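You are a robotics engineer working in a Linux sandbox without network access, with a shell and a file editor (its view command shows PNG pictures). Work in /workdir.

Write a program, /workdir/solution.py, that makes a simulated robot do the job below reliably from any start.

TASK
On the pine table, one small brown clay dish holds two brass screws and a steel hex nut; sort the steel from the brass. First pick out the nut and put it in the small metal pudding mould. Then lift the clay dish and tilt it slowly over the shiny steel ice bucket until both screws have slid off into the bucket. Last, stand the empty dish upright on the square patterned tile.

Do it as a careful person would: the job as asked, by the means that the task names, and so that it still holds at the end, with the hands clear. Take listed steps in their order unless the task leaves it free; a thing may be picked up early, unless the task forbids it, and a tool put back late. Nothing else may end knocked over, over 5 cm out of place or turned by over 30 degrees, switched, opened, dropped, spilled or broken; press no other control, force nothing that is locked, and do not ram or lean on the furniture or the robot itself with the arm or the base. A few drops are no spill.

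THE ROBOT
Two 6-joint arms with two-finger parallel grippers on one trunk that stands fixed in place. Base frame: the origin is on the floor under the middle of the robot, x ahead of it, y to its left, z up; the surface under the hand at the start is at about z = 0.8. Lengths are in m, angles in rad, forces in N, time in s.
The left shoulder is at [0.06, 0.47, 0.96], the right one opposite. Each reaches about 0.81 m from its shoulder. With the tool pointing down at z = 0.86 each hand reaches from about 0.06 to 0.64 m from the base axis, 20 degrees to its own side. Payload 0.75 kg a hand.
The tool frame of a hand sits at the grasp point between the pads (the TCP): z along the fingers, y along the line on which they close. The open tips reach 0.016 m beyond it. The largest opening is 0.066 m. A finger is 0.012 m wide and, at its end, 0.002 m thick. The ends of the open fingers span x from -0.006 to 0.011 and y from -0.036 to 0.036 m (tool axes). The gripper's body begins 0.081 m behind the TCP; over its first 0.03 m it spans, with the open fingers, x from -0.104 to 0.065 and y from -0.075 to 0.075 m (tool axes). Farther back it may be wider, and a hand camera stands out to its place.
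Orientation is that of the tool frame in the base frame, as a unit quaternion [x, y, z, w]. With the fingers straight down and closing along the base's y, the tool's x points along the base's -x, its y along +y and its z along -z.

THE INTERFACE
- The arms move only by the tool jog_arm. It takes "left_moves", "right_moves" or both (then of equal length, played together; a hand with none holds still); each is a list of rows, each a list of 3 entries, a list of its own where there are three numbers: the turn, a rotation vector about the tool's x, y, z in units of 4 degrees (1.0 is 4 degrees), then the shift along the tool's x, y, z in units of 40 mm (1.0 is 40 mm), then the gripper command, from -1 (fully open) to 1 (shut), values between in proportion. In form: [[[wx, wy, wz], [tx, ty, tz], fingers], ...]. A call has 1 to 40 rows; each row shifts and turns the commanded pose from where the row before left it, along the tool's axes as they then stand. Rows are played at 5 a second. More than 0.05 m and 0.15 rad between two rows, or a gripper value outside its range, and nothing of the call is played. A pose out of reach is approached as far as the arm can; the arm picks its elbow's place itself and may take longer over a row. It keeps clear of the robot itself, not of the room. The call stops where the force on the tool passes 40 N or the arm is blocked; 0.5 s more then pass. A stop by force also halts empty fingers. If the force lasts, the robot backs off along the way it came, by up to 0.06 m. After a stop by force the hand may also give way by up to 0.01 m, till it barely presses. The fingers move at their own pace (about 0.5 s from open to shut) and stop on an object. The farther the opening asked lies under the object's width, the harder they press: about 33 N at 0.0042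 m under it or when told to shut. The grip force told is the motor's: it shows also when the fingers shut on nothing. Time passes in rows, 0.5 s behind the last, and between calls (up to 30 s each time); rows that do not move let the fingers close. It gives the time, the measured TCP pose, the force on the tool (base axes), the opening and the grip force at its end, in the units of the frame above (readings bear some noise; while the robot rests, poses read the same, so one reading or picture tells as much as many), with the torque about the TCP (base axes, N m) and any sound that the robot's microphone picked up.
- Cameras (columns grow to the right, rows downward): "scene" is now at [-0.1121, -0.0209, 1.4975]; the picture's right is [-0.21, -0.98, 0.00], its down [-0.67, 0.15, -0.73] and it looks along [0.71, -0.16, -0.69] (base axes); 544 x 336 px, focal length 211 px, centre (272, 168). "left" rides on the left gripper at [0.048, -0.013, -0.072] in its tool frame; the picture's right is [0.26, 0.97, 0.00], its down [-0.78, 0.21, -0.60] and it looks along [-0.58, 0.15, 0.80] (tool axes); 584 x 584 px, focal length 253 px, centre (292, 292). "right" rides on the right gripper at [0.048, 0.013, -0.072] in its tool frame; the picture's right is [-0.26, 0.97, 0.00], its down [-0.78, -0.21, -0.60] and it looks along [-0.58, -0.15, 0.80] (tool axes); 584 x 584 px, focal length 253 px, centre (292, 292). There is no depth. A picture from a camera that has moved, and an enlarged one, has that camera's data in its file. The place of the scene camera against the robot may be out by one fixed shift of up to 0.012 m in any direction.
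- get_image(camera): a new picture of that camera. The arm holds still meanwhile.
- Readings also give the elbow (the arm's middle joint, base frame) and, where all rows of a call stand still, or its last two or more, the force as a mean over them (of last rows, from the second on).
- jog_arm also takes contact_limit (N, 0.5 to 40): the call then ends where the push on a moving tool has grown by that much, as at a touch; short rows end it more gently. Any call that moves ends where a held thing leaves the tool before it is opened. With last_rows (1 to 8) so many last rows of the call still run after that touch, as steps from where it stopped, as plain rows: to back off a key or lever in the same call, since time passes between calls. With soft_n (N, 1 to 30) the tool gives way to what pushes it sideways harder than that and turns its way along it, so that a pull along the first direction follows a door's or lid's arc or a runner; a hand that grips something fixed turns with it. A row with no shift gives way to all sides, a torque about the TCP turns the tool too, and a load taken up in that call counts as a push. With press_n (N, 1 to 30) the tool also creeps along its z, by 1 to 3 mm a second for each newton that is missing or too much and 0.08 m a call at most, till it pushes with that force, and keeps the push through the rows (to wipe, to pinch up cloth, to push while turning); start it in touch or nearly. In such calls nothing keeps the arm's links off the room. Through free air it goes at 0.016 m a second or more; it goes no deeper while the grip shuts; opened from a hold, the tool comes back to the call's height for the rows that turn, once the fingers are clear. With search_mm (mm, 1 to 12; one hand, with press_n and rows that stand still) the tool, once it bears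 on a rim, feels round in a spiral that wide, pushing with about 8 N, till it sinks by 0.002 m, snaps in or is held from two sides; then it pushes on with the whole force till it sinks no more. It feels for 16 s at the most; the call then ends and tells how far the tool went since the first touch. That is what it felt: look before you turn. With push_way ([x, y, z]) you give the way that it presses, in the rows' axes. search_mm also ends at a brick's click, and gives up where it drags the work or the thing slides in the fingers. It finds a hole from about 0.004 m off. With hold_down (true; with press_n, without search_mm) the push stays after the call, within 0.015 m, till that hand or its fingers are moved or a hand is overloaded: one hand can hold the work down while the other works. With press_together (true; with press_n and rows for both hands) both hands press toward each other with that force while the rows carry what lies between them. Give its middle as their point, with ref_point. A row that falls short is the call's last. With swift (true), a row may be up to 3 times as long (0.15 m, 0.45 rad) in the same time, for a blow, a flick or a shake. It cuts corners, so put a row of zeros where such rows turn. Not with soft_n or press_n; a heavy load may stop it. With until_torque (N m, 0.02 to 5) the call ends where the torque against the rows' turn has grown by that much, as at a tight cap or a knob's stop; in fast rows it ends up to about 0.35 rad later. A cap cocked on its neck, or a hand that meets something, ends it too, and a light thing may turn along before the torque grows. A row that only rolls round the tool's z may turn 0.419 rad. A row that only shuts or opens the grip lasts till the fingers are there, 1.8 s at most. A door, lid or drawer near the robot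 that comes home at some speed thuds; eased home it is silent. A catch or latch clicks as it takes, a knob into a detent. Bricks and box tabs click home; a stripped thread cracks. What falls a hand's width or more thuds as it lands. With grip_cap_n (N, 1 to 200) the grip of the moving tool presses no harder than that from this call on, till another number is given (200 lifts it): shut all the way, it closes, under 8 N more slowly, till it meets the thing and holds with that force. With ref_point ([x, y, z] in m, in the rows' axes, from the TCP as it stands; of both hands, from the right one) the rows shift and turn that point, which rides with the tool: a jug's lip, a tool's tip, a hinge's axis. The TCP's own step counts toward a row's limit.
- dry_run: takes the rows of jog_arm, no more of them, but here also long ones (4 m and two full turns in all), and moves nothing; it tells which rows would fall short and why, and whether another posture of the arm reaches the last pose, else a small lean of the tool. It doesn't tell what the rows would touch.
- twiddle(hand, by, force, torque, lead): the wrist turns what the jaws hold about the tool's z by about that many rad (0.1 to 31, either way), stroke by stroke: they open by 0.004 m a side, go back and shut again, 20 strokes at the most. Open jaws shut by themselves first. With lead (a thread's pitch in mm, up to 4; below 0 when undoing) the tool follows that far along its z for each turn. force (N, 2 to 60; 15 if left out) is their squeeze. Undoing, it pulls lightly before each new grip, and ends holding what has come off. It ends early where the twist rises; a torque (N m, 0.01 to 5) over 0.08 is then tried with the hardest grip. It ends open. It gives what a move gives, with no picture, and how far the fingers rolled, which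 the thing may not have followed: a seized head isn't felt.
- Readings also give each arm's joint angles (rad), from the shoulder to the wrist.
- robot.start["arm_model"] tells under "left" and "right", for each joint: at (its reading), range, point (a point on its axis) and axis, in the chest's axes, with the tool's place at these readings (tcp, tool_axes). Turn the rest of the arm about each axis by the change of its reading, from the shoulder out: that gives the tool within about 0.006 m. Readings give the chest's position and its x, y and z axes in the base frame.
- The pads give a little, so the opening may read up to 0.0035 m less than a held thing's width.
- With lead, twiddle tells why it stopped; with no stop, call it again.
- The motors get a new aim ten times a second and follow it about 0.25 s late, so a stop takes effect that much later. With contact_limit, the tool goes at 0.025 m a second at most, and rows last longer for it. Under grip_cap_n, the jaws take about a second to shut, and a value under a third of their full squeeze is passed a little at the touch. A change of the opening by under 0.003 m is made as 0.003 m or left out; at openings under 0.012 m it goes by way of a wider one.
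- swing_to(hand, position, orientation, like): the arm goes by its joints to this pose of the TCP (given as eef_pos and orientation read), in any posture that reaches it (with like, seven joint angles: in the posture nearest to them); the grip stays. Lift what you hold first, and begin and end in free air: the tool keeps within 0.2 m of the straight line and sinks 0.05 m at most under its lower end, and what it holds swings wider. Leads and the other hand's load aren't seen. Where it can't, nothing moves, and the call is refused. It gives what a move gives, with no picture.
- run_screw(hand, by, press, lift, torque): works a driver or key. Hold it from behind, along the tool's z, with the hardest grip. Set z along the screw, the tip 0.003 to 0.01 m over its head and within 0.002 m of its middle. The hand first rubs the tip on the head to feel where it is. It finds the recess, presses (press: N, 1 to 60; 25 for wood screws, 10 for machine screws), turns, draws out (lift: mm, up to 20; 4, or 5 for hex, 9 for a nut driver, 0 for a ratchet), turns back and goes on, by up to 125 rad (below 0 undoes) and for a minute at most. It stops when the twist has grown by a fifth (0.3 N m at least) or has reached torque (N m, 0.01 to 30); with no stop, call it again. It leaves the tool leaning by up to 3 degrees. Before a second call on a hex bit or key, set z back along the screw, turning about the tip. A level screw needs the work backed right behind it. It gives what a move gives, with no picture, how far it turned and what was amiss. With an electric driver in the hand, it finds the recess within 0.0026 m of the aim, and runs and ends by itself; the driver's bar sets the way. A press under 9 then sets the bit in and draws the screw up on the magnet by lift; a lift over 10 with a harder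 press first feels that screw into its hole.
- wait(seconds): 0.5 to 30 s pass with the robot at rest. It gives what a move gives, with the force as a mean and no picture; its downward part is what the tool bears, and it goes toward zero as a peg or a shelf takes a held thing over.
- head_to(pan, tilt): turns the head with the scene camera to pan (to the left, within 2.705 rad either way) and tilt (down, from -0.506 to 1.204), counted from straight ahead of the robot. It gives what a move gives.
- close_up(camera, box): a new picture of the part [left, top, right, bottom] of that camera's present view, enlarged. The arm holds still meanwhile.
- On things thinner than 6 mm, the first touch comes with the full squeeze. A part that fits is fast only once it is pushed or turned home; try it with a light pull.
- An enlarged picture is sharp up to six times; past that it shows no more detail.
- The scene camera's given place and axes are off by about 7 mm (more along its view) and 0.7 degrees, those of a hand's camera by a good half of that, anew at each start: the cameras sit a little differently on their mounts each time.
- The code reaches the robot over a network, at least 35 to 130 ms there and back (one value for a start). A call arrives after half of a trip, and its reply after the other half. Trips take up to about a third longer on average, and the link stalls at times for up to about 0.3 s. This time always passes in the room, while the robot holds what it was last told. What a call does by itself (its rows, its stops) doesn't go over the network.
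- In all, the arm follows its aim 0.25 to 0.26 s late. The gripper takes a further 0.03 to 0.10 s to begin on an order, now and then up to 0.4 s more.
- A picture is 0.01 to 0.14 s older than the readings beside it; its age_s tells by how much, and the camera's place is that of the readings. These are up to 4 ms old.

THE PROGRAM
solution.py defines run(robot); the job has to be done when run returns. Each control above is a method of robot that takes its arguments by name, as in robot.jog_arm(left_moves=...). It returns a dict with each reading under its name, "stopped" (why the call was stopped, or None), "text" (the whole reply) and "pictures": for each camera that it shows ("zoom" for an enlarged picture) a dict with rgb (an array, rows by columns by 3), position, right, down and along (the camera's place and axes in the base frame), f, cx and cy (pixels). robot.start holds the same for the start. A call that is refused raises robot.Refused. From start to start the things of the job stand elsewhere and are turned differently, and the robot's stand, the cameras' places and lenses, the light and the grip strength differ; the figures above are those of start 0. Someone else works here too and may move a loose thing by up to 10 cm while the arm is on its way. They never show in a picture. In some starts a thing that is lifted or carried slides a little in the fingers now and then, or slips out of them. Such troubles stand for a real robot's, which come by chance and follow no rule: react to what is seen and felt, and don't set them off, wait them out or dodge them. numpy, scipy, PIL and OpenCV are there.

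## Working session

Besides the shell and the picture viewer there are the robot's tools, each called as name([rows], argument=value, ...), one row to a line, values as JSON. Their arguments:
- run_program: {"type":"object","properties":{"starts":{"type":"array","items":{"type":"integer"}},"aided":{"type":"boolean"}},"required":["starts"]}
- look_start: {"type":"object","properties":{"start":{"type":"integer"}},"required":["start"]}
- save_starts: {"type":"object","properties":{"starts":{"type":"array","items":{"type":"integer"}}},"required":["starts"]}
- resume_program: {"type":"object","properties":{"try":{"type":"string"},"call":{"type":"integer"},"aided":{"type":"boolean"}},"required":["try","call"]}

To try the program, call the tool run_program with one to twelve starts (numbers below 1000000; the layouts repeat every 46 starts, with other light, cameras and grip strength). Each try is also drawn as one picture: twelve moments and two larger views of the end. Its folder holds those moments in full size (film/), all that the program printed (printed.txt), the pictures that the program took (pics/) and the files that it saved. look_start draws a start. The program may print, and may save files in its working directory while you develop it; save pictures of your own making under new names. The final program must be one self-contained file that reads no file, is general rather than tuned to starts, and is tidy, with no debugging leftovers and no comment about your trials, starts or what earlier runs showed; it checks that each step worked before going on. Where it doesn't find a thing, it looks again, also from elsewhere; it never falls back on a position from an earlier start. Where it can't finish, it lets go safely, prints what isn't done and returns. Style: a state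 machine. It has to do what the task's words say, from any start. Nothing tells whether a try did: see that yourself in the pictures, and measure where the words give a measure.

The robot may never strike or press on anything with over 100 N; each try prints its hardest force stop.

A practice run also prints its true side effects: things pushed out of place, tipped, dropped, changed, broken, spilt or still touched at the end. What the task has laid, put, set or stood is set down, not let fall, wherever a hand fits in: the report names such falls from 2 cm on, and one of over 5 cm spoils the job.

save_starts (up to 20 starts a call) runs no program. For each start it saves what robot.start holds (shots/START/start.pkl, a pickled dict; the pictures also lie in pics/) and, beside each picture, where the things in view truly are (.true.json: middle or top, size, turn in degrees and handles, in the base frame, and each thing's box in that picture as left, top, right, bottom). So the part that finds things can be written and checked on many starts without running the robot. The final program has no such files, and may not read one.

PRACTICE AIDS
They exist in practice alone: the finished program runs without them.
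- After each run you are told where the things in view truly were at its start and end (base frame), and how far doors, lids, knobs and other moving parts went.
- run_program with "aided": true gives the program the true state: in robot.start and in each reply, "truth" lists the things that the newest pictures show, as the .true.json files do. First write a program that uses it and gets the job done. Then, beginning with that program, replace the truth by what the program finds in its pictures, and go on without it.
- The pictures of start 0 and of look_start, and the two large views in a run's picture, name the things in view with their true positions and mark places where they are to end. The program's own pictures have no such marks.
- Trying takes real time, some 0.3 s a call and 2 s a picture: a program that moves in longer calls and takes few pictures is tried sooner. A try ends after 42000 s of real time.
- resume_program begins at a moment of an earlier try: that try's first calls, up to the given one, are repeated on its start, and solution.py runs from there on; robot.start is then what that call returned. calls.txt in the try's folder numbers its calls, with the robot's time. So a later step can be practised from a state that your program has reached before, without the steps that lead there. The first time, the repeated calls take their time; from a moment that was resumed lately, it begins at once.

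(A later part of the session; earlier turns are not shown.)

```bash
cd /workdir; ls; cat dev/e6.py; for s in 3 4 11; do echo == $s; cat runs/010_start$s/log.txt; ls runs/010_start$s/pics | tr '\n' ' '; done
```

```text
dev
mont.py
pics
runs
shots
solution.py
src
start0
t1.py
t2.py
t3.py
t4.py
t5.py
t6.py
t7.py
t8.py
t9.py
tab.py
tab2.py
v
import pickle
np.set_printoptions(precision=4,suppress=True,linewidth=200)
LOG=open('log.txt','w')
def P(*a): print(*a,file=LOG,flush=True)
def tr(r,n): return [t for t in r['truth'] if t['name']==n]
def run(robot):
    link=Link(robot);a=Arm(link,'left');s=robot.start
    d=at_height(tr(s,'small clay dish')[0]['centre'],0.8);b=at_height(tr(s,'ice bucket')[0]['centre'],0.918)
    link.call('head_to',pan=0.15,tilt=0.75)
    case=CASES[round(d[1],2)]
    beta=np.radians(case['beta']);depth=case['h']
    az=bearing(d-SHOULDER['left']);phi=az-np.pi/2+np.radians(case['dphi'])
    er=heading(phi);et=heading(phi+np.pi/2);L=np.radians(14)
    w=UP*np.cos(L)+er*np.sin(L);n=er*np.cos(L)-UP*np.sin(L)
    z=-(w*np.cos(beta)-et*np.sin(beta));y=-n;R=np.stack([np.cross(y,z),y,z],1)
    tip=d+er*(0.0477+0.25*depth)+UP*depth
    def st(name,pose=None):
        r=link.reading;T=tr(r,'small clay dish')
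        e='' if pose is None else (np.round((a.pose[0]-pose[0])*1000,1),np.round(np.degrees(turn_of(a.pose[1]@pose[1].T)),1))
        snd=[l for l in r['text'].split('\n') if not l.startswith(('left_','right','chest','head','clock'))]
        P(name,r['clock'],e,'gap',a.gap,r['left_grasp_force'],'F',r['left_wrist_force'],np.round(a.q,2),r['stopped'],snd)
    def look(name):
        r=link.call('close_up',camera='scene',box=[180,70,380,194]);link.call('get_image',camera='left')
        P('   ',[(t['name'][:9],t['centre'],t['tilt'],t['yaw']) for t in r['truth'] if t['name'] in('small clay dish','brass screw','hex nut')])
    pre=(tip-z*0.045,R)
    a.set_gap(0.034);a.move((at_height(pre[0],1.0),R));a.move(pre,within=0.001);st('pre',pre)
    a.move((tip,R),step=0.008,within=0.001);st('at',(tip,R));look('at')
    a.set_gap(0,5);st('closed',(tip,R));look('closed')
    up=(tip+UP*0.03,R);a.move(up,step=0.005);st('lift',up);look('lift')
    up=(tip+UP*0.14,R);a.move(up,step=0.01);st('lift2',up)
    lip=d-er*0.057+UP*0.033
    yaw=about(2,bearing(b-SHOULDER['left'])-az-np.radians(case['dphi']));way=-yaw@er;axis=np.cross(UP,way)
    def pose(th):
        Rd=turn(axis*th)@yaw;l=b-way*0.012+UP*(0.022+max(0,0.033*np.cos(th)-0.009*np.sin(th)))
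        return l+Rd@(tip-lip),Rd@R
    a.move((at_height(a.pose[0],pose(0)[0][2]),R));a.move(pose(0),step=0.015);st('over',pose(0));look('over')
    last=0
    for th in [30,60,75,85,95,105,115,125,135]:
        a.follow([pose(np.radians(t)) for t in np.arange(last+2.5,th+1,2.5)]);last=th
        st(f'tilt{th}',pose(np.radians(th)));look('t')
    a.follow([pose(np.radians(t)) for t in np.arange(130,-1,-5)]);st('back',pose(0));look('b')
    a.move((at_height(tip,a.pose[0][2]),R));a.move((tip+UP*0.02,R),step=0.01);st('above',(tip+UP*0.02,R));look('a')
    for dz in (0.012,0.006,0.0,-0.006):
        a.follow([(tip+UP*dz,R)],learn=False);st(f'down{dz}',(tip+UP*dz,R))
    look('down');a.set_gap(0.034);st('open',(tip,R));a.move(pre);st('pre',pre);look('end')
CASES={0.06:dict(beta=25,h=0.013,dphi=0),0.17:dict(beta=0,h=0.013,dphi=0),0.09:dict(beta=45,h=0.015,dphi=0)}
== 3
pre 10.1 (array([0.7, 0.5, 0. ]), array([-0.2,  0.1,  0.2])) gap 0.034 0.0 F [2.5, -2.7, 4.9] [-1.03  0.56  1.48  0.47  0.76 -0.47] None ["left joints allow a turn about the tool's z of: [3.491, -2.443]"]
at 13.1 (array([-0.2,  0.4, -0.5]), array([ 0.5, -0.1,  0.3])) gap 0.034 0.0 F [-7.3, 11.6, 2.3] [-1.    0.68  1.42  0.49  0.71 -0.47] None ["left joints allow a turn about the tool's z of: [3.491, -2.618]"]
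    [('hex nut', [0.47, 0.06, 0.81], 0, 93.0), ('small cla', [0.459, 0.06, 0.817], 0, 90.0), ('brass scr', [0.451, 0.083, 0.81], 0, 89.0)]
closed 14.9 (array([ 1.1,  1. , -0.7]), array([ 0.5, -0.2,  0.2])) gap 0.0062 26.0 F [-3.9, 6.6, 2.1] [-1.    0.68  1.42  0.49  0.71 -0.47] None ["left joints allow a turn about the tool's z of: [3.491, -2.618]"]
    [('hex nut', [0.464, 0.066, 0.81], 0, 105.0), ('small cla', [0.45, 0.067, 0.817], 0, 103.0), ('brass scr', [0.446, 0.084, 0.81], 0, 96.0), ('brass scr', [0.456, 0.043, 0.81], 0, 105.0)]
lift 17.2 (array([ 0.4,  0.5, -2.4]), array([0. , 0.4, 0.4])) gap 0.006 26.3 F [6.9, -10.3, -8.5] [-1.    0.64  1.4   0.44  0.77 -0.42] None ["left joints allow a turn about the tool's z of: [3.491, -2.618]"]
    [('hex nut', [0.462, 0.065, 0.835], 4, 106.0), ('small cla', [0.448, 0.066, 0.842], 4, 104.0), ('brass scr', [0.444, 0.083, 0.834], 4, 97.0), ('brass scr', [0.454, 0.042, 0.837], 4, 106.0)]
lift2 20.1 (array([ -1.9,   1.7, -31.9]), array([-0. ,  0.3,  0.2])) gap 0.0 20.0 F [0.3, -1.1, -1.2] [-1.    0.52  1.31  0.37  0.95 -0.31] stopped in row 9 (left hand): the held thing left the tool; the commanded pose is now the measured one ["left joints allow a turn about the tool's z of: [3.316, -2.618]", 'stopped in row 9 (left hand): the held thing left the tool; the commanded pose is now the measured one']
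over 23.4 (array([ 0.8, -0.3,  0.9]), array([-0.6, -0.1, -0.2])) gap 0.0 20.3 F [12.4, -15.0, -0.4] [-0.88  0.33  1.51  0.44  1.   -0.51] None ["left joints allow a turn about the tool's z of: [3.491, -2.443]"]
    [('hex nut', [0.472, 0.051, 0.81], 0, 111.0), ('small cla', [0.437, 0.05, 0.817], 0, 81.0), ('brass scr', [0.458, 0.066, 0.81], 0, 69.0), ('brass scr', [0.461, 0.039, 0.815], 83, 119.0)]
tilt30 26.7 (array([ 0.4, -1.6, -1.7]), array([-0.1, -0. , -0.3])) gap 0.0 20.2 F [16.2, -12.3, 4.4] [-0.65  0.22  1.53 -0.24  0.93 -0.11] None ["left joints allow a turn about the tool's z of: [3.142, -2.967]"]
    [('hex nut', [0.472, 0.051, 0.81], 0, 111.0), ('small cla', [0.437, 0.05, 0.817], 0, 81.0), ('brass scr', [0.458, 0.066, 0.81], 0, 69.0), ('brass scr', [0.461, 0.039, 0.815], 83, 119.0)]
tilt60 30.0 (array([-1.1,  0.8,  4.5]), array([-0.2, -0.2, -0.3])) gap 0.0 20.6 F [1.8, -1.7, 5.8] [-0.36  0.22  1.58 -0.92  1.1   0.3 ] None ["left joints allow a turn about the tool's z of: [2.618, -3.316]"]
    [('hex nut', [0.472, 0.051, 0.81], 0, 111.0), ('small cla', [0.437, 0.05, 0.817], 0, 81.0), ('brass scr', [0.458, 0.066, 0.81], 0, 69.0), ('brass scr', [0.461, 0.039, 0.815], 83, 119.0)]
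tilt75 32.1 (array([ 0.3,  0.5, -0.1]), array([-0.2,  0.2, -0.2])) gap 0.0 20.7 F [2.9, -2.7, 4.7] [-0.23  0.29  1.6  -1.19  1.24  0.44] None ["left joints allow a turn about the tool's z of: [2.618, -3.491]"]
    [('hex nut', [0.472, 0.051, 0.81], 0, 111.0), ('small cla', [0.437, 0.05, 0.817], 0, 81.0), ('brass scr', [0.458, 0.066, 0.81], 0, 69.0), ('brass scr', [0.461, 0.039, 0.815], 83, 119.0)]
tilt85 33.8 (array([-1. ,  0.4, -2.2]), array([ 0.2,  0.6, -0. ])) gap 0.0 20.4 F [-3.6, -1.6, 3.3] [-0.16  0.35  1.61 -1.33  1.35  0.48] None ["left joints allow a turn about the tool's z of: [2.443, -3.491]"]
    [('hex nut', [0.472, 0.051, 0.81], 0, 111.0), ('small cla', [0.437, 0.05, 0.817], 0, 81.0), ('brass scr', [0.458, 0.066, 0.81], 0, 69.0), ('brass scr', [0.461, 0.039, 0.815], 83, 119.0)]
tilt95 35.5 (array([ 1.2, -1.2,  2.4]), array([-0.5, -0.1, -0.1])) gap 0.0 20.3 F [-17.1, 0.3, -0.6] [-0.11  0.42  1.59 -1.47  1.47  0.5 ] None ["left joints allow a turn about the tool's z of: [2.443, -3.491]"]
    [('hex nut', [0.472, 0.051, 0.81], 0, 111.0), ('small cla', [0.437, 0.05, 0.817], 0, 81.0), ('brass scr', [0.458, 0.066, 0.81], 0, 69.0), ('brass scr', [0.461, 0.039, 0.815], 83, 119.0)]
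tilt105 37.1 (array([ 0.7, -1.3,  1.6]), array([ 0.1, -0.3,  0.3])) gap 0.0 20.5 F [-6.1, -0.2, 2.5] [-0.06  0.49  1.6  -1.58  1.57  0.52] None ["left joints allow a turn about the tool's z of: [2.443, -3.491]"]
    [('hex nut', [0.472, 0.051, 0.81], 0, 111.0), ('small cla', [0.437, 0.05, 0.817], 0, 81.0), ('brass scr', [0.458, 0.066, 0.81], 0, 69.0), ('brass scr', [0.461, 0.039, 0.815], 83, 119.0)]
tilt115 38.8 (array([-0.1, -1.1, -0.6]), array([ 0.2,  0.5, -0.1])) gap 0.0 20.3 F [-8.1, -1.0, 2.4] [-0.03  0.58  1.59 -1.7   1.69  0.5 ] None ["left joints allow a turn about the tool's z of: [2.443, -3.491]"]
    [('hex nut', [0.472, 0.051, 0.81], 0, 111.0), ('small cla', [0.437, 0.05, 0.817], 0, 81.0), ('brass scr', [0.458, 0.066, 0.81], 0, 69.0), ('brass scr', [0.461, 0.039, 0.815], 83, 119.0)]
tilt125 40.5 (array([ 0.3, -1.5, -1.5]), array([-0.1,  0.4, -0.2])) gap 0.0 19.9 F [-16.7, 0.0, 4.6] [-0.02  0.68  1.58 -1.82  1.8   0.48] None ["left joints allow a turn about the tool's z of: [2.443, -3.491]"]
    [('hex nut', [0.472, 0.051, 0.81], 0, 111.0), ('small cla', [0.437, 0.05, 0.817], 0, 81.0), ('brass scr', [0.461, 0.039, 0.815], 83, 119.0)]
tilt135 42.2 (array([0.4, 0.6, 0.5]), array([-0.1,  0.1, -0.1])) gap 0.0 20.8 F [-14.8, -0.7, 5.1] [-0.01  0.76  1.57 -1.94  1.89  0.45] None ["left joints allow a turn about the tool's z of: [2.618, -3.491]"]
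    [('hex nut', [0.472, 0.051, 0.81], 0, 111.0), ('small cla', [0.437, 0.05, 0.817], 0, 81.0)]
back 48.5 (array([0.4, 0.7, 2.9]), array([-0.2, -0.6, -0.8])) gap 0.0 20.4 F [-8.2, 12.5, -2.6] [-0.88  0.32  1.52  0.45  1.   -0.5 ] None ["left joints allow a turn about the tool's z of: [3.491, -2.443]"]
    [('hex nut', [0.472, 0.051, 0.81], 0, 111.0), ('small cla', [0.437, 0.05, 0.817], 0, 81.0)]
above 53.9 (array([-1.5, -0.3,  1.4]), array([ 0.2,  0.1, -0.1])) gap 0.0 20.6 F [1.9, -2.5, 4.8] [-1.    0.64  1.41  0.46  0.75 -0.43] None ["left joints allow a turn about the tool's z of: [3.491, -2.618]"]
    [('hex nut', [0.472, 0.051, 0.81], 0, 111.0), ('small cla', [0.437, 0.05, 0.817], 0, 81.0), ('brass scr', [0.458, 0.066, 0.81], 0, 69.0), ('brass scr', [0.461, 0.039, 0.815], 83, 119.0)]
down0.012 55.0 (array([ 1.9,  1.9, -0.1]), array([ 0.2, -0.1,  0.3])) gap 0.0 20.5 F [1.2, -3.8, 4.9] [-1.    0.66  1.41  0.47  0.73 -0.45] None ["left joints allow a turn about the tool's z of: [3.491, -2.618]"]
down0.006 56.0 (array([ 1.2,  2.1, -0.6]), array([ 0.2, -0.3, -0. ])) gap 0.0 20.7 F [3.0, -4.0, 5.2] [-1.    0.67  1.42  0.49  0.71 -0.46] None ["left joints allow a turn about the tool's z of: [3.491, -2.618]"]
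down0.0 56.9 (array([1.3, 1.1, 0.5]), array([ 0.1, -0.3,  0. ])) gap 0.0 20.7 F [-9.5, 15.3, 4.4] [-1.    0.68  1.42  0.49  0.7  -0.47] None ["left joints allow a turn about the tool's z of: [3.491, -2.443]"]
down-0.006 57.9 (array([ 2.2, -0.1,  5.8]), array([-0.3, -0.4,  0.1])) gap 0.0 20.5 F [-0.2, 1.5, 10.4] [-1.    0.68  1.42  0.49  0.69 -0.47] None ["left joints allow a turn about the tool's z of: [3.491, -2.443]"]
    [('hex nut', [0.472, 0.051, 0.81], 0, 111.0), ('small cla', [0.437, 0.05, 0.817], 0, 81.0), ('brass scr', [0.458, 0.066, 0.81], 0, 69.0), ('brass scr', [0.461, 0.039, 0.815], 82, 119.0)]
open 60.2 (array([6.1, 2. , 3. ]), array([-0.6, -0.5,  0.5])) gap 0.0333 0.1 F [2.6, -0.7, 3.5] [-0.99  0.68  1.42  0.49  0.69 -0.47] None ["left joints allow a turn about the tool's z of: [3.491, -2.618]"]
pre 61.5 (array([ 1.1,  2. , -2.2]), array([ 0.2, -0.2, -0. ])) gap 0.034 0.0 F [10.5, -15.4, -5.7] [-1.03  0.56  1.49  0.48  0.75 -0.46] None ["left joints allow a turn about the tool's z of: [3.491, -2.618]"]
    [('hex nut', [0.458, 0.046, 0.81], 0, 113.0), ('small cla', [0.424, 0.044, 0.817], 0, 83.0), ('brass scr', [0.444, 0.06, 0.81], 0, 70.0), ('brass scr', [0.45, 0.034, 0.814], 77, 110.0)]
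000_left.json 000_left.png 000_right.json 000_right.png 000_scene.json 000_scene.png 011_zoom.json 011_zoom.png 012_left.json 012_left.png 014_zoom.json 014_zoom.png 015_left.json 015_left.png 018_zoom.json 018_zoom.png 019_left.json 019_left.png 024_zoom.json 024_zoom.png 025_left.json 025_left.png 027_zoom.json 027_zoom.png 028_left.json 028_left.png 031_zoom.json 031_zoom.png 032_left.json 032_left.png 034_zoom.json 034_zoom.png 035_left.json 035_left.png 037_zoom.json 037_zoom.png 038_left.json 038_left.png 041_zoom.json 041_zoom.png 042_left.json 042_left.png 044_zoom.json 044_zoom.png 045_left.json 045_left.png 047_zoom.json 047_zoom.png 048_left.json 048_left.png 051_zoom.json 051_zoom.png 052_left.json 052_left.png 054_zoom.json 054_zoom.png 055_left.json 055_left.png 058_zoom.json 058_zoom.png 059_left.json 059_left.png 063_zoom.json 063_zoom.png 064_left.json 064_left.png 069_zoom.json 069_zoom.png 070_left.json 070_left.png 074_zoom.json 074_zoom.png 075_left.json 075_left.png == 4
pre 13.9 (array([ 0.1,  1.2, -2.3]), array([0.4, 0.4, 0.2])) gap 0.034 0.2 F [11.0, -11.6, -4.2] [-0.78  0.87  0.85  0.24  1.48 -0.23] None ["left joints allow a turn about the tool's z of: [3.142, -2.793]"]
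at 20.9 (array([-0.3,  0.1, -1.8]), array([0.3, 0.3, 0.2])) gap 0.034 0.0 F [-12.8, 12.3, 0.6] [-0.76  0.9   0.93  0.25  1.37 -0.25] None ["left joints allow a turn about the tool's z of: [3.316, -2.793]"]
    [('hex nut', [0.531, 0.172, 0.81], 0, 93.0), ('small cla', [0.52, 0.172, 0.817], 0, 90.0), ('brass scr', [0.512, 0.195, 0.81], 0, 89.0), ('brass scr', [0.519, 0.152, 0.81], 0, 96.0)]
closed 22.9 (array([ 0. ,  0. , -0.7]), array([0.3, 0.2, 0.2])) gap 0.0042 24.6 F [-17.4, 17.4, -0.5] [-0.76  0.9   0.93  0.25  1.37 -0.25] None ["left joints allow a turn about the tool's z of: [3.316, -2.793]"]
    [('hex nut', [0.546, 0.159, 0.813], 3, 70.0), ('small cla', [0.529, 0.167, 0.819], 3, 78.0), ('brass scr', [0.536, 0.171, 0.813], 3, 10.0), ('brass scr', [0.526, 0.145, 0.812], 3, 79.0)]
lift 25.3 (array([-1. , -0.3, -5.5]), array([0.3, 0.2, 0.1])) gap 0.0042 24.8 F [-0.8, 0.9, -10.8] [-0.76  0.87  0.9   0.24  1.43 -0.23] None ["left joints allow a turn about the tool's z of: [3.142, -2.793]"]
    [('hex nut', [0.545, 0.159, 0.838], 3, 70.0), ('small cla', [0.528, 0.166, 0.844], 3, 78.0), ('brass scr', [0.535, 0.17, 0.838], 3, 10.0), ('brass scr', [0.525, 0.145, 0.837], 3, 79.0)]
lift2 28.7 (array([-2.9, -1.6,  0.1]), array([-0.3,  0.3, -0.4])) gap 0.0042 25.2 F [-23.9, 22.9, -9.2] [-0.76  0.84  0.57  0.24  1.77 -0.14] None ["left joints allow a turn about the tool's z of: [3.142, -2.793]"]
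over 32.1 (array([ 0.2, -0.5, -0.6]), array([-0.3,  0.4, -0.1])) gap 0.0042 25.0 F [30.1, -19.4, 3.7] [-0.55  0.72  0.81  0.22  1.7  -0.3 ] None ["left joints allow a turn about the tool's z of: [3.316, -2.618]"]
    [('hex nut', [0.568, 0.283, 0.952], 2, 90.0), ('small cla', [0.549, 0.283, 0.959], 2, 99.0), ('brass scr', [0.555, 0.29, 0.953], 2, 30.0), ('brass scr', [0.554, 0.262, 0.952], 2, 100.0)]
tilt30 35.5 (array([ 0.2,  0.8, -1.9]), array([0.6, 0.2, 0.3])) gap 0.0042 24.8 F [30.6, -12.0, 6.2] [-0.34  0.6   0.87 -0.27  1.65 -0.14] None ["left joints allow a turn about the tool's z of: [3.142, -2.793]"]
    [('hex nut', [0.572, 0.301, 0.958], 27, 93.0), ('small cla', [0.547, 0.286, 0.976], 27, 101.0), ('brass scr', [0.552, 0.317, 0.952], 27, -8.0), ('brass scr', [0.558, 0.295, 0.962], 27, 104.0)]
tilt60 39.0 (array([ 0.1,  0.1, -3.8]), array([0.5, 0.6, 0.4])) gap 0.0042 25.4 F [3.2, -1.3, 4.0] [-0.09  0.6   0.96 -0.79  1.69  0.07] None ["left joints allow a turn about the tool's z of: [2.967, -3.142]"]
    [('hex nut', [0.57, 0.303, 0.953], 57, 103.0), ('small cla', [0.548, 0.298, 0.981], 57, 115.0), ('brass scr', [0.548, 0.314, 0.945], 57, -11.0), ('brass scr', [0.56, 0.3, 0.962], 57, 134.0)]
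< truncated lines 124-126 >
...(array([1. , 0.8, 3.4]), array([ 0.2, -0.9, -0. ])) gap 0.0042 25.1 F [3.5, -0.4, 2.5] [ 0.08  0.7   0.97 -1.19  1.82  0.22] None ["left joints allow a turn about the tool's z of: [2.793, -3.142]"]
    [('hex nut', [0.574, 0.312, 0.962], 98, -66.0), ('small cla', [0.553, 0.317, 0.992], 82, 148.0), ('brass scr', [0.551, 0.317, 0.952], 96, -14.0), ('brass scr', [0.556, 0.318, 0.968], 98, 165.0)]
tilt95 44.8 (array([ 0.5, -1.3, -2.7]), array([-0.1,  1. , -0.2])) gap 0.0042 24.5 F [-25.6, -4.1, -3.8] [ 0.12  0.78  0.97 -1.35  1.89  0.22] None ["left joints allow a turn about the tool's z of: [2.793, -3.142]", 'heard: thud']
    [('hex nut', [0.567, 0.34, 0.817], 122, -47.0), ('small cla', [0.553, 0.323, 0.989], 93, 171.0), ('brass scr', [0.552, 0.326, 0.945], 114, -29.0), ('brass scr', [0.559, 0.38, 0.808], 78, 6.0)]
tilt105 46.7 (array([ 0.2, -0.8, -0.6]), array([0.1, 0. , 0. ])) gap 0.0042 25.0 F [-25.5, -5.7, -1.6] [ 0.16  0.84  0.96 -1.49  1.96  0.25] None ["left joints allow a turn about the tool's z of: [2.793, -3.316]", 'heard: thud']
    [('hex nut', [0.558, 0.331, 0.808], 0, -153.0), ('small cla', [0.555, 0.333, 0.992], 102, -169.0), ('brass scr', [0.532, 0.353, 0.807], 90, -81.0)]
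tilt115 48.5 (array([-0.2, -1.8,  1.3]), array([-0.1, -0.5,  0.4])) gap 0.0042 25.1 F [5.9, 0.5, 1.9] [ 0.18  0.91  0.97 -1.64  2.02  0.26] None ["left joints allow a turn about the tool's z of: [2.793, -3.316]"]
    [('small cla', [0.557, 0.341, 0.993], 112, -153.0)]
tilt125 50.3 (array([0.4, 1.5, 2.3]), array([-0. ,  0.4,  0. ])) gap 0.0042 25.0 F [3.8, -0.3, 3.2] [ 0.2   1.    0.95 -1.8   2.09  0.22] None ["left joints allow a turn about the tool's z of: [2.793, -3.142]"]
    [('small cla', [0.56, 0.353, 0.992], 123, -144.0)]
tilt135 52.1 (array([ 0.9,  1.6, -3.2]), array([-0.1,  0.4, -0.1])) gap 0.0042 25.0 F [-24.2, -6.1, 5.0] [ 0.2   1.09  0.93 -1.96  2.15  0.2 ] None ["left joints allow a turn about the tool's z of: [2.793, -3.142]"]
    [('small cla', [0.562, 0.361, 0.983], 133, -138.0)]
back 58.6 (array([-1.2,  0.6,  5.1]), array([-0.1, -0.2, -0.2])) gap 0.0042 24.9 F [-9.5, 7.1, -2.3] [-0.55  0.7   0.82  0.23  1.7  -0.3 ] None ["left joints allow a turn about the tool's z of: [3.316, -2.618]"]
    [('small cla', [0.548, 0.285, 0.963], 3, 99.0)]
above 64.2 (array([ 0.5, -1.8,  1.2]), array([-0.1, -0.5, -0.4])) gap 0.0042 25.0 F [4.4, -3.1, 3.9] [-0.76  0.87  0.92  0.25  1.4  -0.23] None ["left joints allow a turn about the tool's z of: [3.142, -2.793]"]
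    [('small cla', [0.53, 0.166, 0.837], 4, 79.0)]
down0.012 65.4 (array([-0.2, -0.8,  0.5]), array([-0.1, -0.4, -0.1])) gap 0.0042 24.7 F [2.6, -3.6, 4.0] [-0.76  0.88  0.94  0.25  1.38 -0.24] None ["left joints allow a turn about the tool's z of: [3.142, -2.793]"]
down0.006 66.4 (array([-0. , -0.6, -0. ]), array([-0.1, -0.3, -0.1])) gap 0.0042 24.7 F [-2.1, 1.2, 3.3] [-0.76  0.88  0.94  0.25  1.36 -0.24] None ["left joints allow a turn about the tool's z of: [3.316, -2.793]"]
down0.0 67.4 (array([ 1.3, -1. ,  3.6]), array([-0.4, -0.6,  0.1])) gap 0.0042 24.9 F [3.8, -6.0, 8.0] [-0.76  0.89  0.94  0.25  1.35 -0.25] None ["left joints allow a turn about the tool's z of: [3.316, -2.793]"]
down-0.006 68.4 (array([ 2.3, -1.4,  9.5]), array([-0.5, -0.8,  0.2])) gap 0.0042 25.4 F [-4.4, 1.4, 11.7] [-0.76  0.89  0.94  0.25  1.35 -0.25] None ["left joints allow a turn about the tool's z of: [3.316, -2.793]"]
    [('small cla', [0.531, 0.166, 0.82], 3, 79.0)]
open 70.0 (array([ 2. , -0.6, -4.1]), array([-0.1, -0.4,  0.1])) gap 0.0342 0.1 F [1.3, -2.2, 5.4] [-0.76  0.9   0.94  0.25  1.34 -0.25] None ["left joints allow a turn about the tool's z of: [3.316, -2.793]"]
pre 71.6 (array([1.3, 2.1, 6.8]), array([-0.5, -0.5,  0.1])) gap 0.0342 0.0 F [-0.5, 1.0, -8.7] [-0.78  0.84  0.88  0.24  1.47 -0.23] None ["left joints allow a turn about the tool's z of: [3.142, -2.793]"]
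    [('small cla', [0.531, 0.167, 0.817], 0, 79.0)]
000_left.json 000_left.png 000_right.json 000_right.png 000_scene.json 000_scene.png 019_zoom.json 019_zoom.png 020_left.json 020_left.png 023_zoom.json 023_zoom.png 024_left.json 024_left.png 026_zoom.json 026_zoom.png 027_left.json 027_left.png 032_zoom.json 032_zoom.png 033_left.json 033_left.png 036_zoom.json 036_zoom.png 037_left.json 037_left.png 039_zoom.json 039_zoom.png 040_left.json 040_left.png 043_zoom.json 043_zoom.png 044_left.json 044_left.png 046_zoom.json 046_zoom.png 047_left.json 047_left.png 049_zoom.json 049_zoom.png 050_left.json 050_left.png 053_zoom.json 053_zoom.png 054_left.json 054_left.png 056_zoom.json 056_zoom.png 057_left.json 057_left.png 059_zoom.json 059_zoom.png 060_left.json 060_left.png 063_zoom.json 063_zoom.png 064_left.json 064_left.png 067_zoom.json 067_zoom.png 068_left.json 068_left.png 072_zoom.json 072_zoom.png 073_left.json 073_left.png 078_zoom.json 078_zoom.png 079_left.json 079_left.png 083_zoom.json 083_zoom.png 084_left.json 084_left.png == 11
pre 10.9 (array([-0. , -0.3, -0.1]), array([ 0.2, -0.1,  0.8])) gap 0.034 0.0 F [-7.2, 10.6, 3.3] [-0.93  0.52  1.76  1.28  0.37 -1.26] None ["left joints allow a turn about the tool's z of: [4.363, -1.745]"]
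at 18.0 (array([ 2.7, -5.7, 20.6]), array([-0.8, -1.7, -1.1])) gap 0.0342 0.0 F [-4.2, 0.2, 37.1] [-0.89  0.62  1.63  1.3   0.32 -1.23] None ["left joints allow a turn about the tool's z of: [4.363, -1.745]"]
    [('hex nut', [0.554, 0.079, 0.81], 1, 99.0), ('small cla', [0.543, 0.078, 0.817], 1, 96.0), ('brass scr', [0.533, 0.099, 0.81], 1, 95.0), ('brass scr', [0.544, 0.057, 0.81], 1, 102.0)]
closed 19.1 (array([10.5,  3. , 22.3]), array([-0.6, -2. ,  0.7])) gap 0.0238 0.1 F [1.6, -1.5, 0.8] [-0.88  0.62  1.62  1.29  0.34 -1.23] stopped in row 1 (left hand): the force on the tool passed its limit at 66 N (the readings are from after the stop); the commanded pose is now the measured one ["left joints allow a turn about the tool's z of: [4.189, -1.745]", 'stops so far: 1, the hardest at 66 N', 'stopped in row 1 (left hand): the force on the tool passed its limit at 66 N (the readings are from after the stop); the commanded pose is now the measured one']
    [('hex nut', [0.557, 0.082, 0.81], 0, 97.0), ('small cla', [0.547, 0.081, 0.817], 0, 94.0), ('brass scr', [0.547, 0.06, 0.81], 0, 100.0)]
lift 20.7 (array([ -1.4,   5.6, -15.5]), array([-0.4,  2.4,  2.1])) gap 0.0 20.1 F [7.4, -8.0, -9.2] [-0.88  0.61  1.63  1.07  0.35 -1.06] None ["left joints allow a turn about the tool's z of: [4.014, -1.92]", 'stops so far: 1, the hardest at 66 N']
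    [('hex nut', [0.557, 0.082, 0.81], 0, 97.0), ('small cla', [0.547, 0.081, 0.817], 0, 94.0), ('brass scr', [0.547, 0.06, 0.81], 0, 100.0)]
lift2 24.4 (array([ -6.4,   4.4, -18.3]), array([0.8, 2.4, 1. ])) gap 0.0 20.6 F [2.3, -1.5, -8.8] [-0.89  0.43  1.54  0.62  0.55 -0.55] None ["left joints allow a turn about the tool's z of: [3.491, -2.443]", 'stops so far: 1, the hardest at 66 N']
over 27.6 (array([ 2.7,  6.6, -8.4]), array([0.4, 0.6, 0.8])) gap 0.0 20.2 F [12.2, -12.1, -3.6] [-0.77  0.32  1.68  0.83  0.61 -0.85] None ["left joints allow a turn about the tool's z of: [3.84, -2.094]", 'stops so far: 1, the hardest at 66 N']
    [('hex nut', [0.557, 0.082, 0.81], 0, 97.0), ('small cla', [0.547, 0.081, 0.817], 0, 94.0), ('brass scr', [0.536, 0.102, 0.81], 0, 94.0), ('brass scr', [0.547, 0.06, 0.81], 0, 100.0)]
tilt30 31.0 (array([-4.2,  0.7, -5.1]), array([-0. ,  1.1, -0. ])) gap 0.0 20.2 F [14.6, -11.2, 1.2] [-0.58  0.18  1.71 -0.16  0.44 -0.19] None ["left joints allow a turn about the tool's z of: [3.142, -2.793]", 'stops so far: 1, the hardest at 66 N']
    [('hex nut', [0.557, 0.082, 0.81], 0, 97.0), ('small cla', [0.547, 0.081, 0.817], 0, 94.0), ('brass scr', [0.536, 0.102, 0.81], 0, 94.0), ('brass scr', [0.547, 0.06, 0.81], 0, 100.0)]
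tilt60 34.6 (array([  2.6,  -1.9, -32.2]), array([ 1. ,  3.9, -0.5])) gap 0.0 20.4 F [-1.7, -0.6, 4.6] [-0.32  0.24  1.74 -1.17  0.67  0.5 ] None ["left joints allow a turn about the tool's z of: [2.443, -3.491]", 'stops so far: 1, the hardest at 66 N']
    [('hex nut', [0.557, 0.082, 0.81], 0, 97.0), ('small cla', [0.547, 0.081, 0.817], 0, 94.0), ('brass scr', [0.536, 0.102, 0.81], 0, 94.0), ('brass scr', [0.547, 0.06, 0.81], 0, 100.0)]
tilt75 37.1 (array([  3. ,  -1.8, -25.8]), array([ 0.5,  2.9, -0. ])) gap 0.0 20.7 F [-0.1, -1.9, 4.7] [-0.21  0.28  1.76 -1.47  0.84  0.63] None ["left joints allow a turn about the tool's z of: [2.443, -3.665]", 'stops so far: 1, the hardest at 66 N']
    [('hex nut', [0.557, 0.082, 0.81], 0, 97.0), ('small cla', [0.547, 0.081, 0.817], 0, 94.0), ('brass scr', [0.536, 0.102, 0.81], 0, 94.0), ('brass scr', [0.547, 0.06, 0.81], 0, 100.0)]
tilt85 39.1 (array([  3.4,  -0.1, -22.6]), array([ 0.2,  2.8, -0. ])) gap 0.0 20.4 F [-3.6, -1.4, 2.5] [-0.13  0.32  1.76 -1.6   0.99  0.65] None ["left joints allow a turn about the tool's z of: [2.269, -3.665]", 'stops so far: 1, the hardest at 66 N']
    [('hex nut', [0.557, 0.082, 0.81], 0, 97.0), ('small cla', [0.547, 0.081, 0.817], 0, 94.0), ('brass scr', [0.536, 0.102, 0.81], 0, 94.0), ('brass scr', [0.547, 0.06, 0.81], 0, 100.0)]
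tilt95 40.9 (array([  2. ,   1. , -18.9]), array([-0.2,  3.7,  0.4])) gap 0.0 19.8 F [-6.5, -0.6, 3.1] [-0.08  0.36  1.77 -1.71  1.11  0.62] None ["left joints allow a turn about the tool's z of: [2.443, -3.665]", 'stops so far: 1, the hardest at 66 N']
    [('hex nut', [0.557, 0.082, 0.81], 0, 97.0), ('small cla', [0.547, 0.081, 0.817], 0, 94.0), ('brass scr', [0.536, 0.102, 0.81], 0, 94.0), ('brass scr', [0.547, 0.06, 0.81], 0, 100.0)]
tilt105 43.0 (array([ 3.9, -1.4, -6.3]), array([-0.3,  1. , -0. ])) gap 0.0 20.7 F [-15.5, -0.4, 2.7] [-0.03  0.42  1.74 -1.82  1.24  0.61] None ["left joints allow a turn about the tool's z of: [2.443, -3.665]", 'stops so far: 1, the hardest at 66 N']
    [('hex nut', [0.557, 0.082, 0.81], 0, 97.0), ('small cla', [0.547, 0.081, 0.817], 0, 94.0), ('brass scr', [0.536, 0.102, 0.81], 0, 94.0), ('brass scr', [0.547, 0.06, 0.81], 0, 100.0)]
tilt115 44.8 (array([ 1.8,  0.3, -2.1]), array([-0.1,  0.5, -0.1])) gap 0.0 20.2 F [-14.5, -0.9, 3.8] [ 0.01  0.48  1.74 -1.92  1.36  0.58] None ["left joints allow a turn about the tool's z of: [2.443, -3.491]", 'stops so far: 1, the hardest at 66 N']
    [('hex nut', [0.557, 0.082, 0.81], 0, 97.0), ('small cla', [0.547, 0.081, 0.817], 0, 94.0), ('brass scr', [0.536, 0.102, 0.81], 0, 94.0), ('brass scr', [0.547, 0.06, 0.81], 0, 100.0)]
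tilt125 46.6 (array([ 0.7, -1.1, -2. ]), array([-0.2,  0.3,  0. ])) gap 0.0 20.1 F [-13.6, -1.5, 4.6] [ 0.03  0.56  1.75 -2.03  1.47  0.54] None ["left joints allow a turn about the tool's z of: [2.443, -3.491]", 'stops so far: 1, the hardest at 66 N']
    [('hex nut', [0.557, 0.082, 0.81], 0, 97.0), ('small cla', [0.547, 0.081, 0.817], 0, 94.0), ('brass scr', [0.536, 0.102, 0.81], 0, 94.0), ('brass scr', [0.547, 0.06, 0.81], 0, 100.0)]
tilt135 48.5 (array([0.9, 0.5, 1.1]), array([-0.1,  0.4,  0.3])) gap 0.0 20.2 F [-12.5, -2.1, 5.0] [ 0.04  0.63  1.74 -2.13  1.56  0.48] None ["left joints allow a turn about the tool's z of: [2.443, -3.491]", 'stops so far: 1, the hardest at 66 N']
    [('hex nut', [0.557, 0.082, 0.81], 0, 97.0), ('small cla', [0.547, 0.081, 0.817], 0, 94.0), ('brass scr', [0.536, 0.102, 0.81], 0, 94.0), ('brass scr', [0.547, 0.06, 0.81], 0, 100.0)]
back 55.1 (array([-2.2, -1.4,  2.5]), array([ 1. , -0.4, -1.8])) gap 0.0 20.7 F [-9.2, 11.4, 0.1] [-0.78  0.3   1.68  0.83  0.6  -0.81] None ["left joints allow a turn about the tool's z of: [3.84, -2.094]", 'stops so far: 1, the hardest at 66 N']
    [('hex nut', [0.557, 0.082, 0.81], 0, 97.0), ('small cla', [0.547, 0.081, 0.817], 0, 94.0), ('brass scr', [0.536, 0.102, 0.81], 0, 94.0), ('brass scr', [0.547, 0.06, 0.81], 0, 100.0)]
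above 60.7 (array([ 0.5,  3.1, -2.6]), array([ 0.9, -0. , -0.2])) gap 0.0 20.6 F [-3.7, 2.3, 4.4] [-0.88  0.61  1.63  1.17  0.34 -1.1 ] None ["left joints allow a turn about the tool's z of: [4.189, -1.92]", 'stops so far: 1, the hardest at 66 N']
    [('hex nut', [0.557, 0.082, 0.81], 0, 97.0), ('small cla', [0.547, 0.081, 0.817], 0, 94.0), ('brass scr', [0.536, 0.102, 0.81], 0, 94.0), ('brass scr', [0.547, 0.06, 0.81], 0, 100.0)]
down0.012 62.0 (array([-0.7, -0.6, -0.8]), array([ 0.4, -0.4, -0.4])) gap 0.0 20.2 F [-0.9, -0.7, 4.5] [-0.89  0.63  1.63  1.24  0.33 -1.18] None ["left joints allow a turn about the tool's z of: [4.189, -1.92]", 'stops so far: 1, the hardest at 66 N']
down0.006 63.0 (array([ 1.6, -1.3,  3.1]), array([ 0.1, -0.4, -0.3])) gap 0.0 19.9 F [-9.2, 8.7, 6.7] [-0.89  0.64  1.62  1.26  0.33 -1.2 ] None ["left joints allow a turn about the tool's z of: [4.189, -1.745]", 'stops so far: 1, the hardest at 66 N']
down0.0 64.0 (array([ 1. , -0.5,  2.4]), array([-0.1, -0.3, -0.3])) gap 0.0 20.2 F [-0.2, -1.6, 5.1] [-0.89  0.65  1.63  1.31  0.32 -1.26] None ["left joints allow a turn about the tool's z of: [4.363, -1.745]", 'stops so far: 1, the hardest at 66 N']
down-0.006 65.0 (array([ 0.5, -0.3,  0.8]), array([ 0. , -0.2, -0.5])) gap 0.0 20.4 F [-2.1, 0.6, 4.2] [-0.89  0.66  1.63  1.34  0.32 -1.29] None ["left joints allow a turn about the tool's z of: [4.363, -1.745]", 'stops so far: 1, the hardest at 66 N']
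    [('hex nut', [0.557, 0.082, 0.81], 0, 97.0), ('small cla', [0.547, 0.081, 0.817], 0, 94.0), ('brass scr', [0.547, 0.06, 0.81], 0, 100.0)]
open 66.6 (array([ 0.2, -0.6, -5.6]), array([ 0.1, -0.1, -0.5])) gap 0.034 0.1 F [-1.6, -0.1, 4.5] [-0.89  0.67  1.63  1.34  0.31 -1.29] None ["left joints allow a turn about the tool's z of: [4.363, -1.745]", 'stops so far: 1, the hardest at 66 N']
pre 68.2 (array([ 4.1, -2.3, 14.2]), array([-1.3, -0.8, -0.5])) gap 0.034 0.0 F [9.8, -11.1, -9.2] [-0.92  0.49  1.76  1.28  0.34 -1.25] None ["left joints allow a turn about the tool's z of: [4.189, -1.745]", 'stops so far: 1, the hardest at 66 N']
    [('hex nut', [0.559, 0.082, 0.81], 0, 97.0), ('small cla', [0.549, 0.082, 0.817], 0, 93.0), ('brass scr', [0.548, 0.061, 0.81], 0, 99.0)]
000_left.json 000_left.png 000_right.json 000_right.png 000_scene.json 000_scene.png 016_zoom.json 016_zoom.png 017_left.json 017_left.png 019_zoom.json 019_zoom.png 020_left.json 020_left.png 022_zoom.json 022_zoom.png 023_left.json 023_left.png 028_zoom.json 028_zoom.png 029_left.json 029_left.png 032_zoom.json 032_zoom.png 033_left.json 033_left.png 035_zoom.json 035_zoom.png 036_left.json 036_left.png 039_zoom.json 039_zoom.png 040_left.json 040_left.png 042_zoom.json 042_zoom.png 043_left.json 043_left.png 045_zoom.json 045_zoom.png 046_left.json 046_left.png 049_zoom.json 049_zoom.png 050_left.json 050_left.png 052_zoom.json 052_zoom.png 053_left.json 053_left.png 055_zoom.json 055_zoom.png 056_left.json 056_left.png 059_zoom.json 059_zoom.png 060_left.json 060_left.png 063_zoom.json 063_zoom.png 064_left.json 064_left.png 068_zoom.json 068_zoom.png 069_left.json 069_left.png 074_zoom.json 074_zoom.png 075_left.json 075_left.png 079_zoom.json 079_zoom.png 080_left.json 080_left.png 
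```

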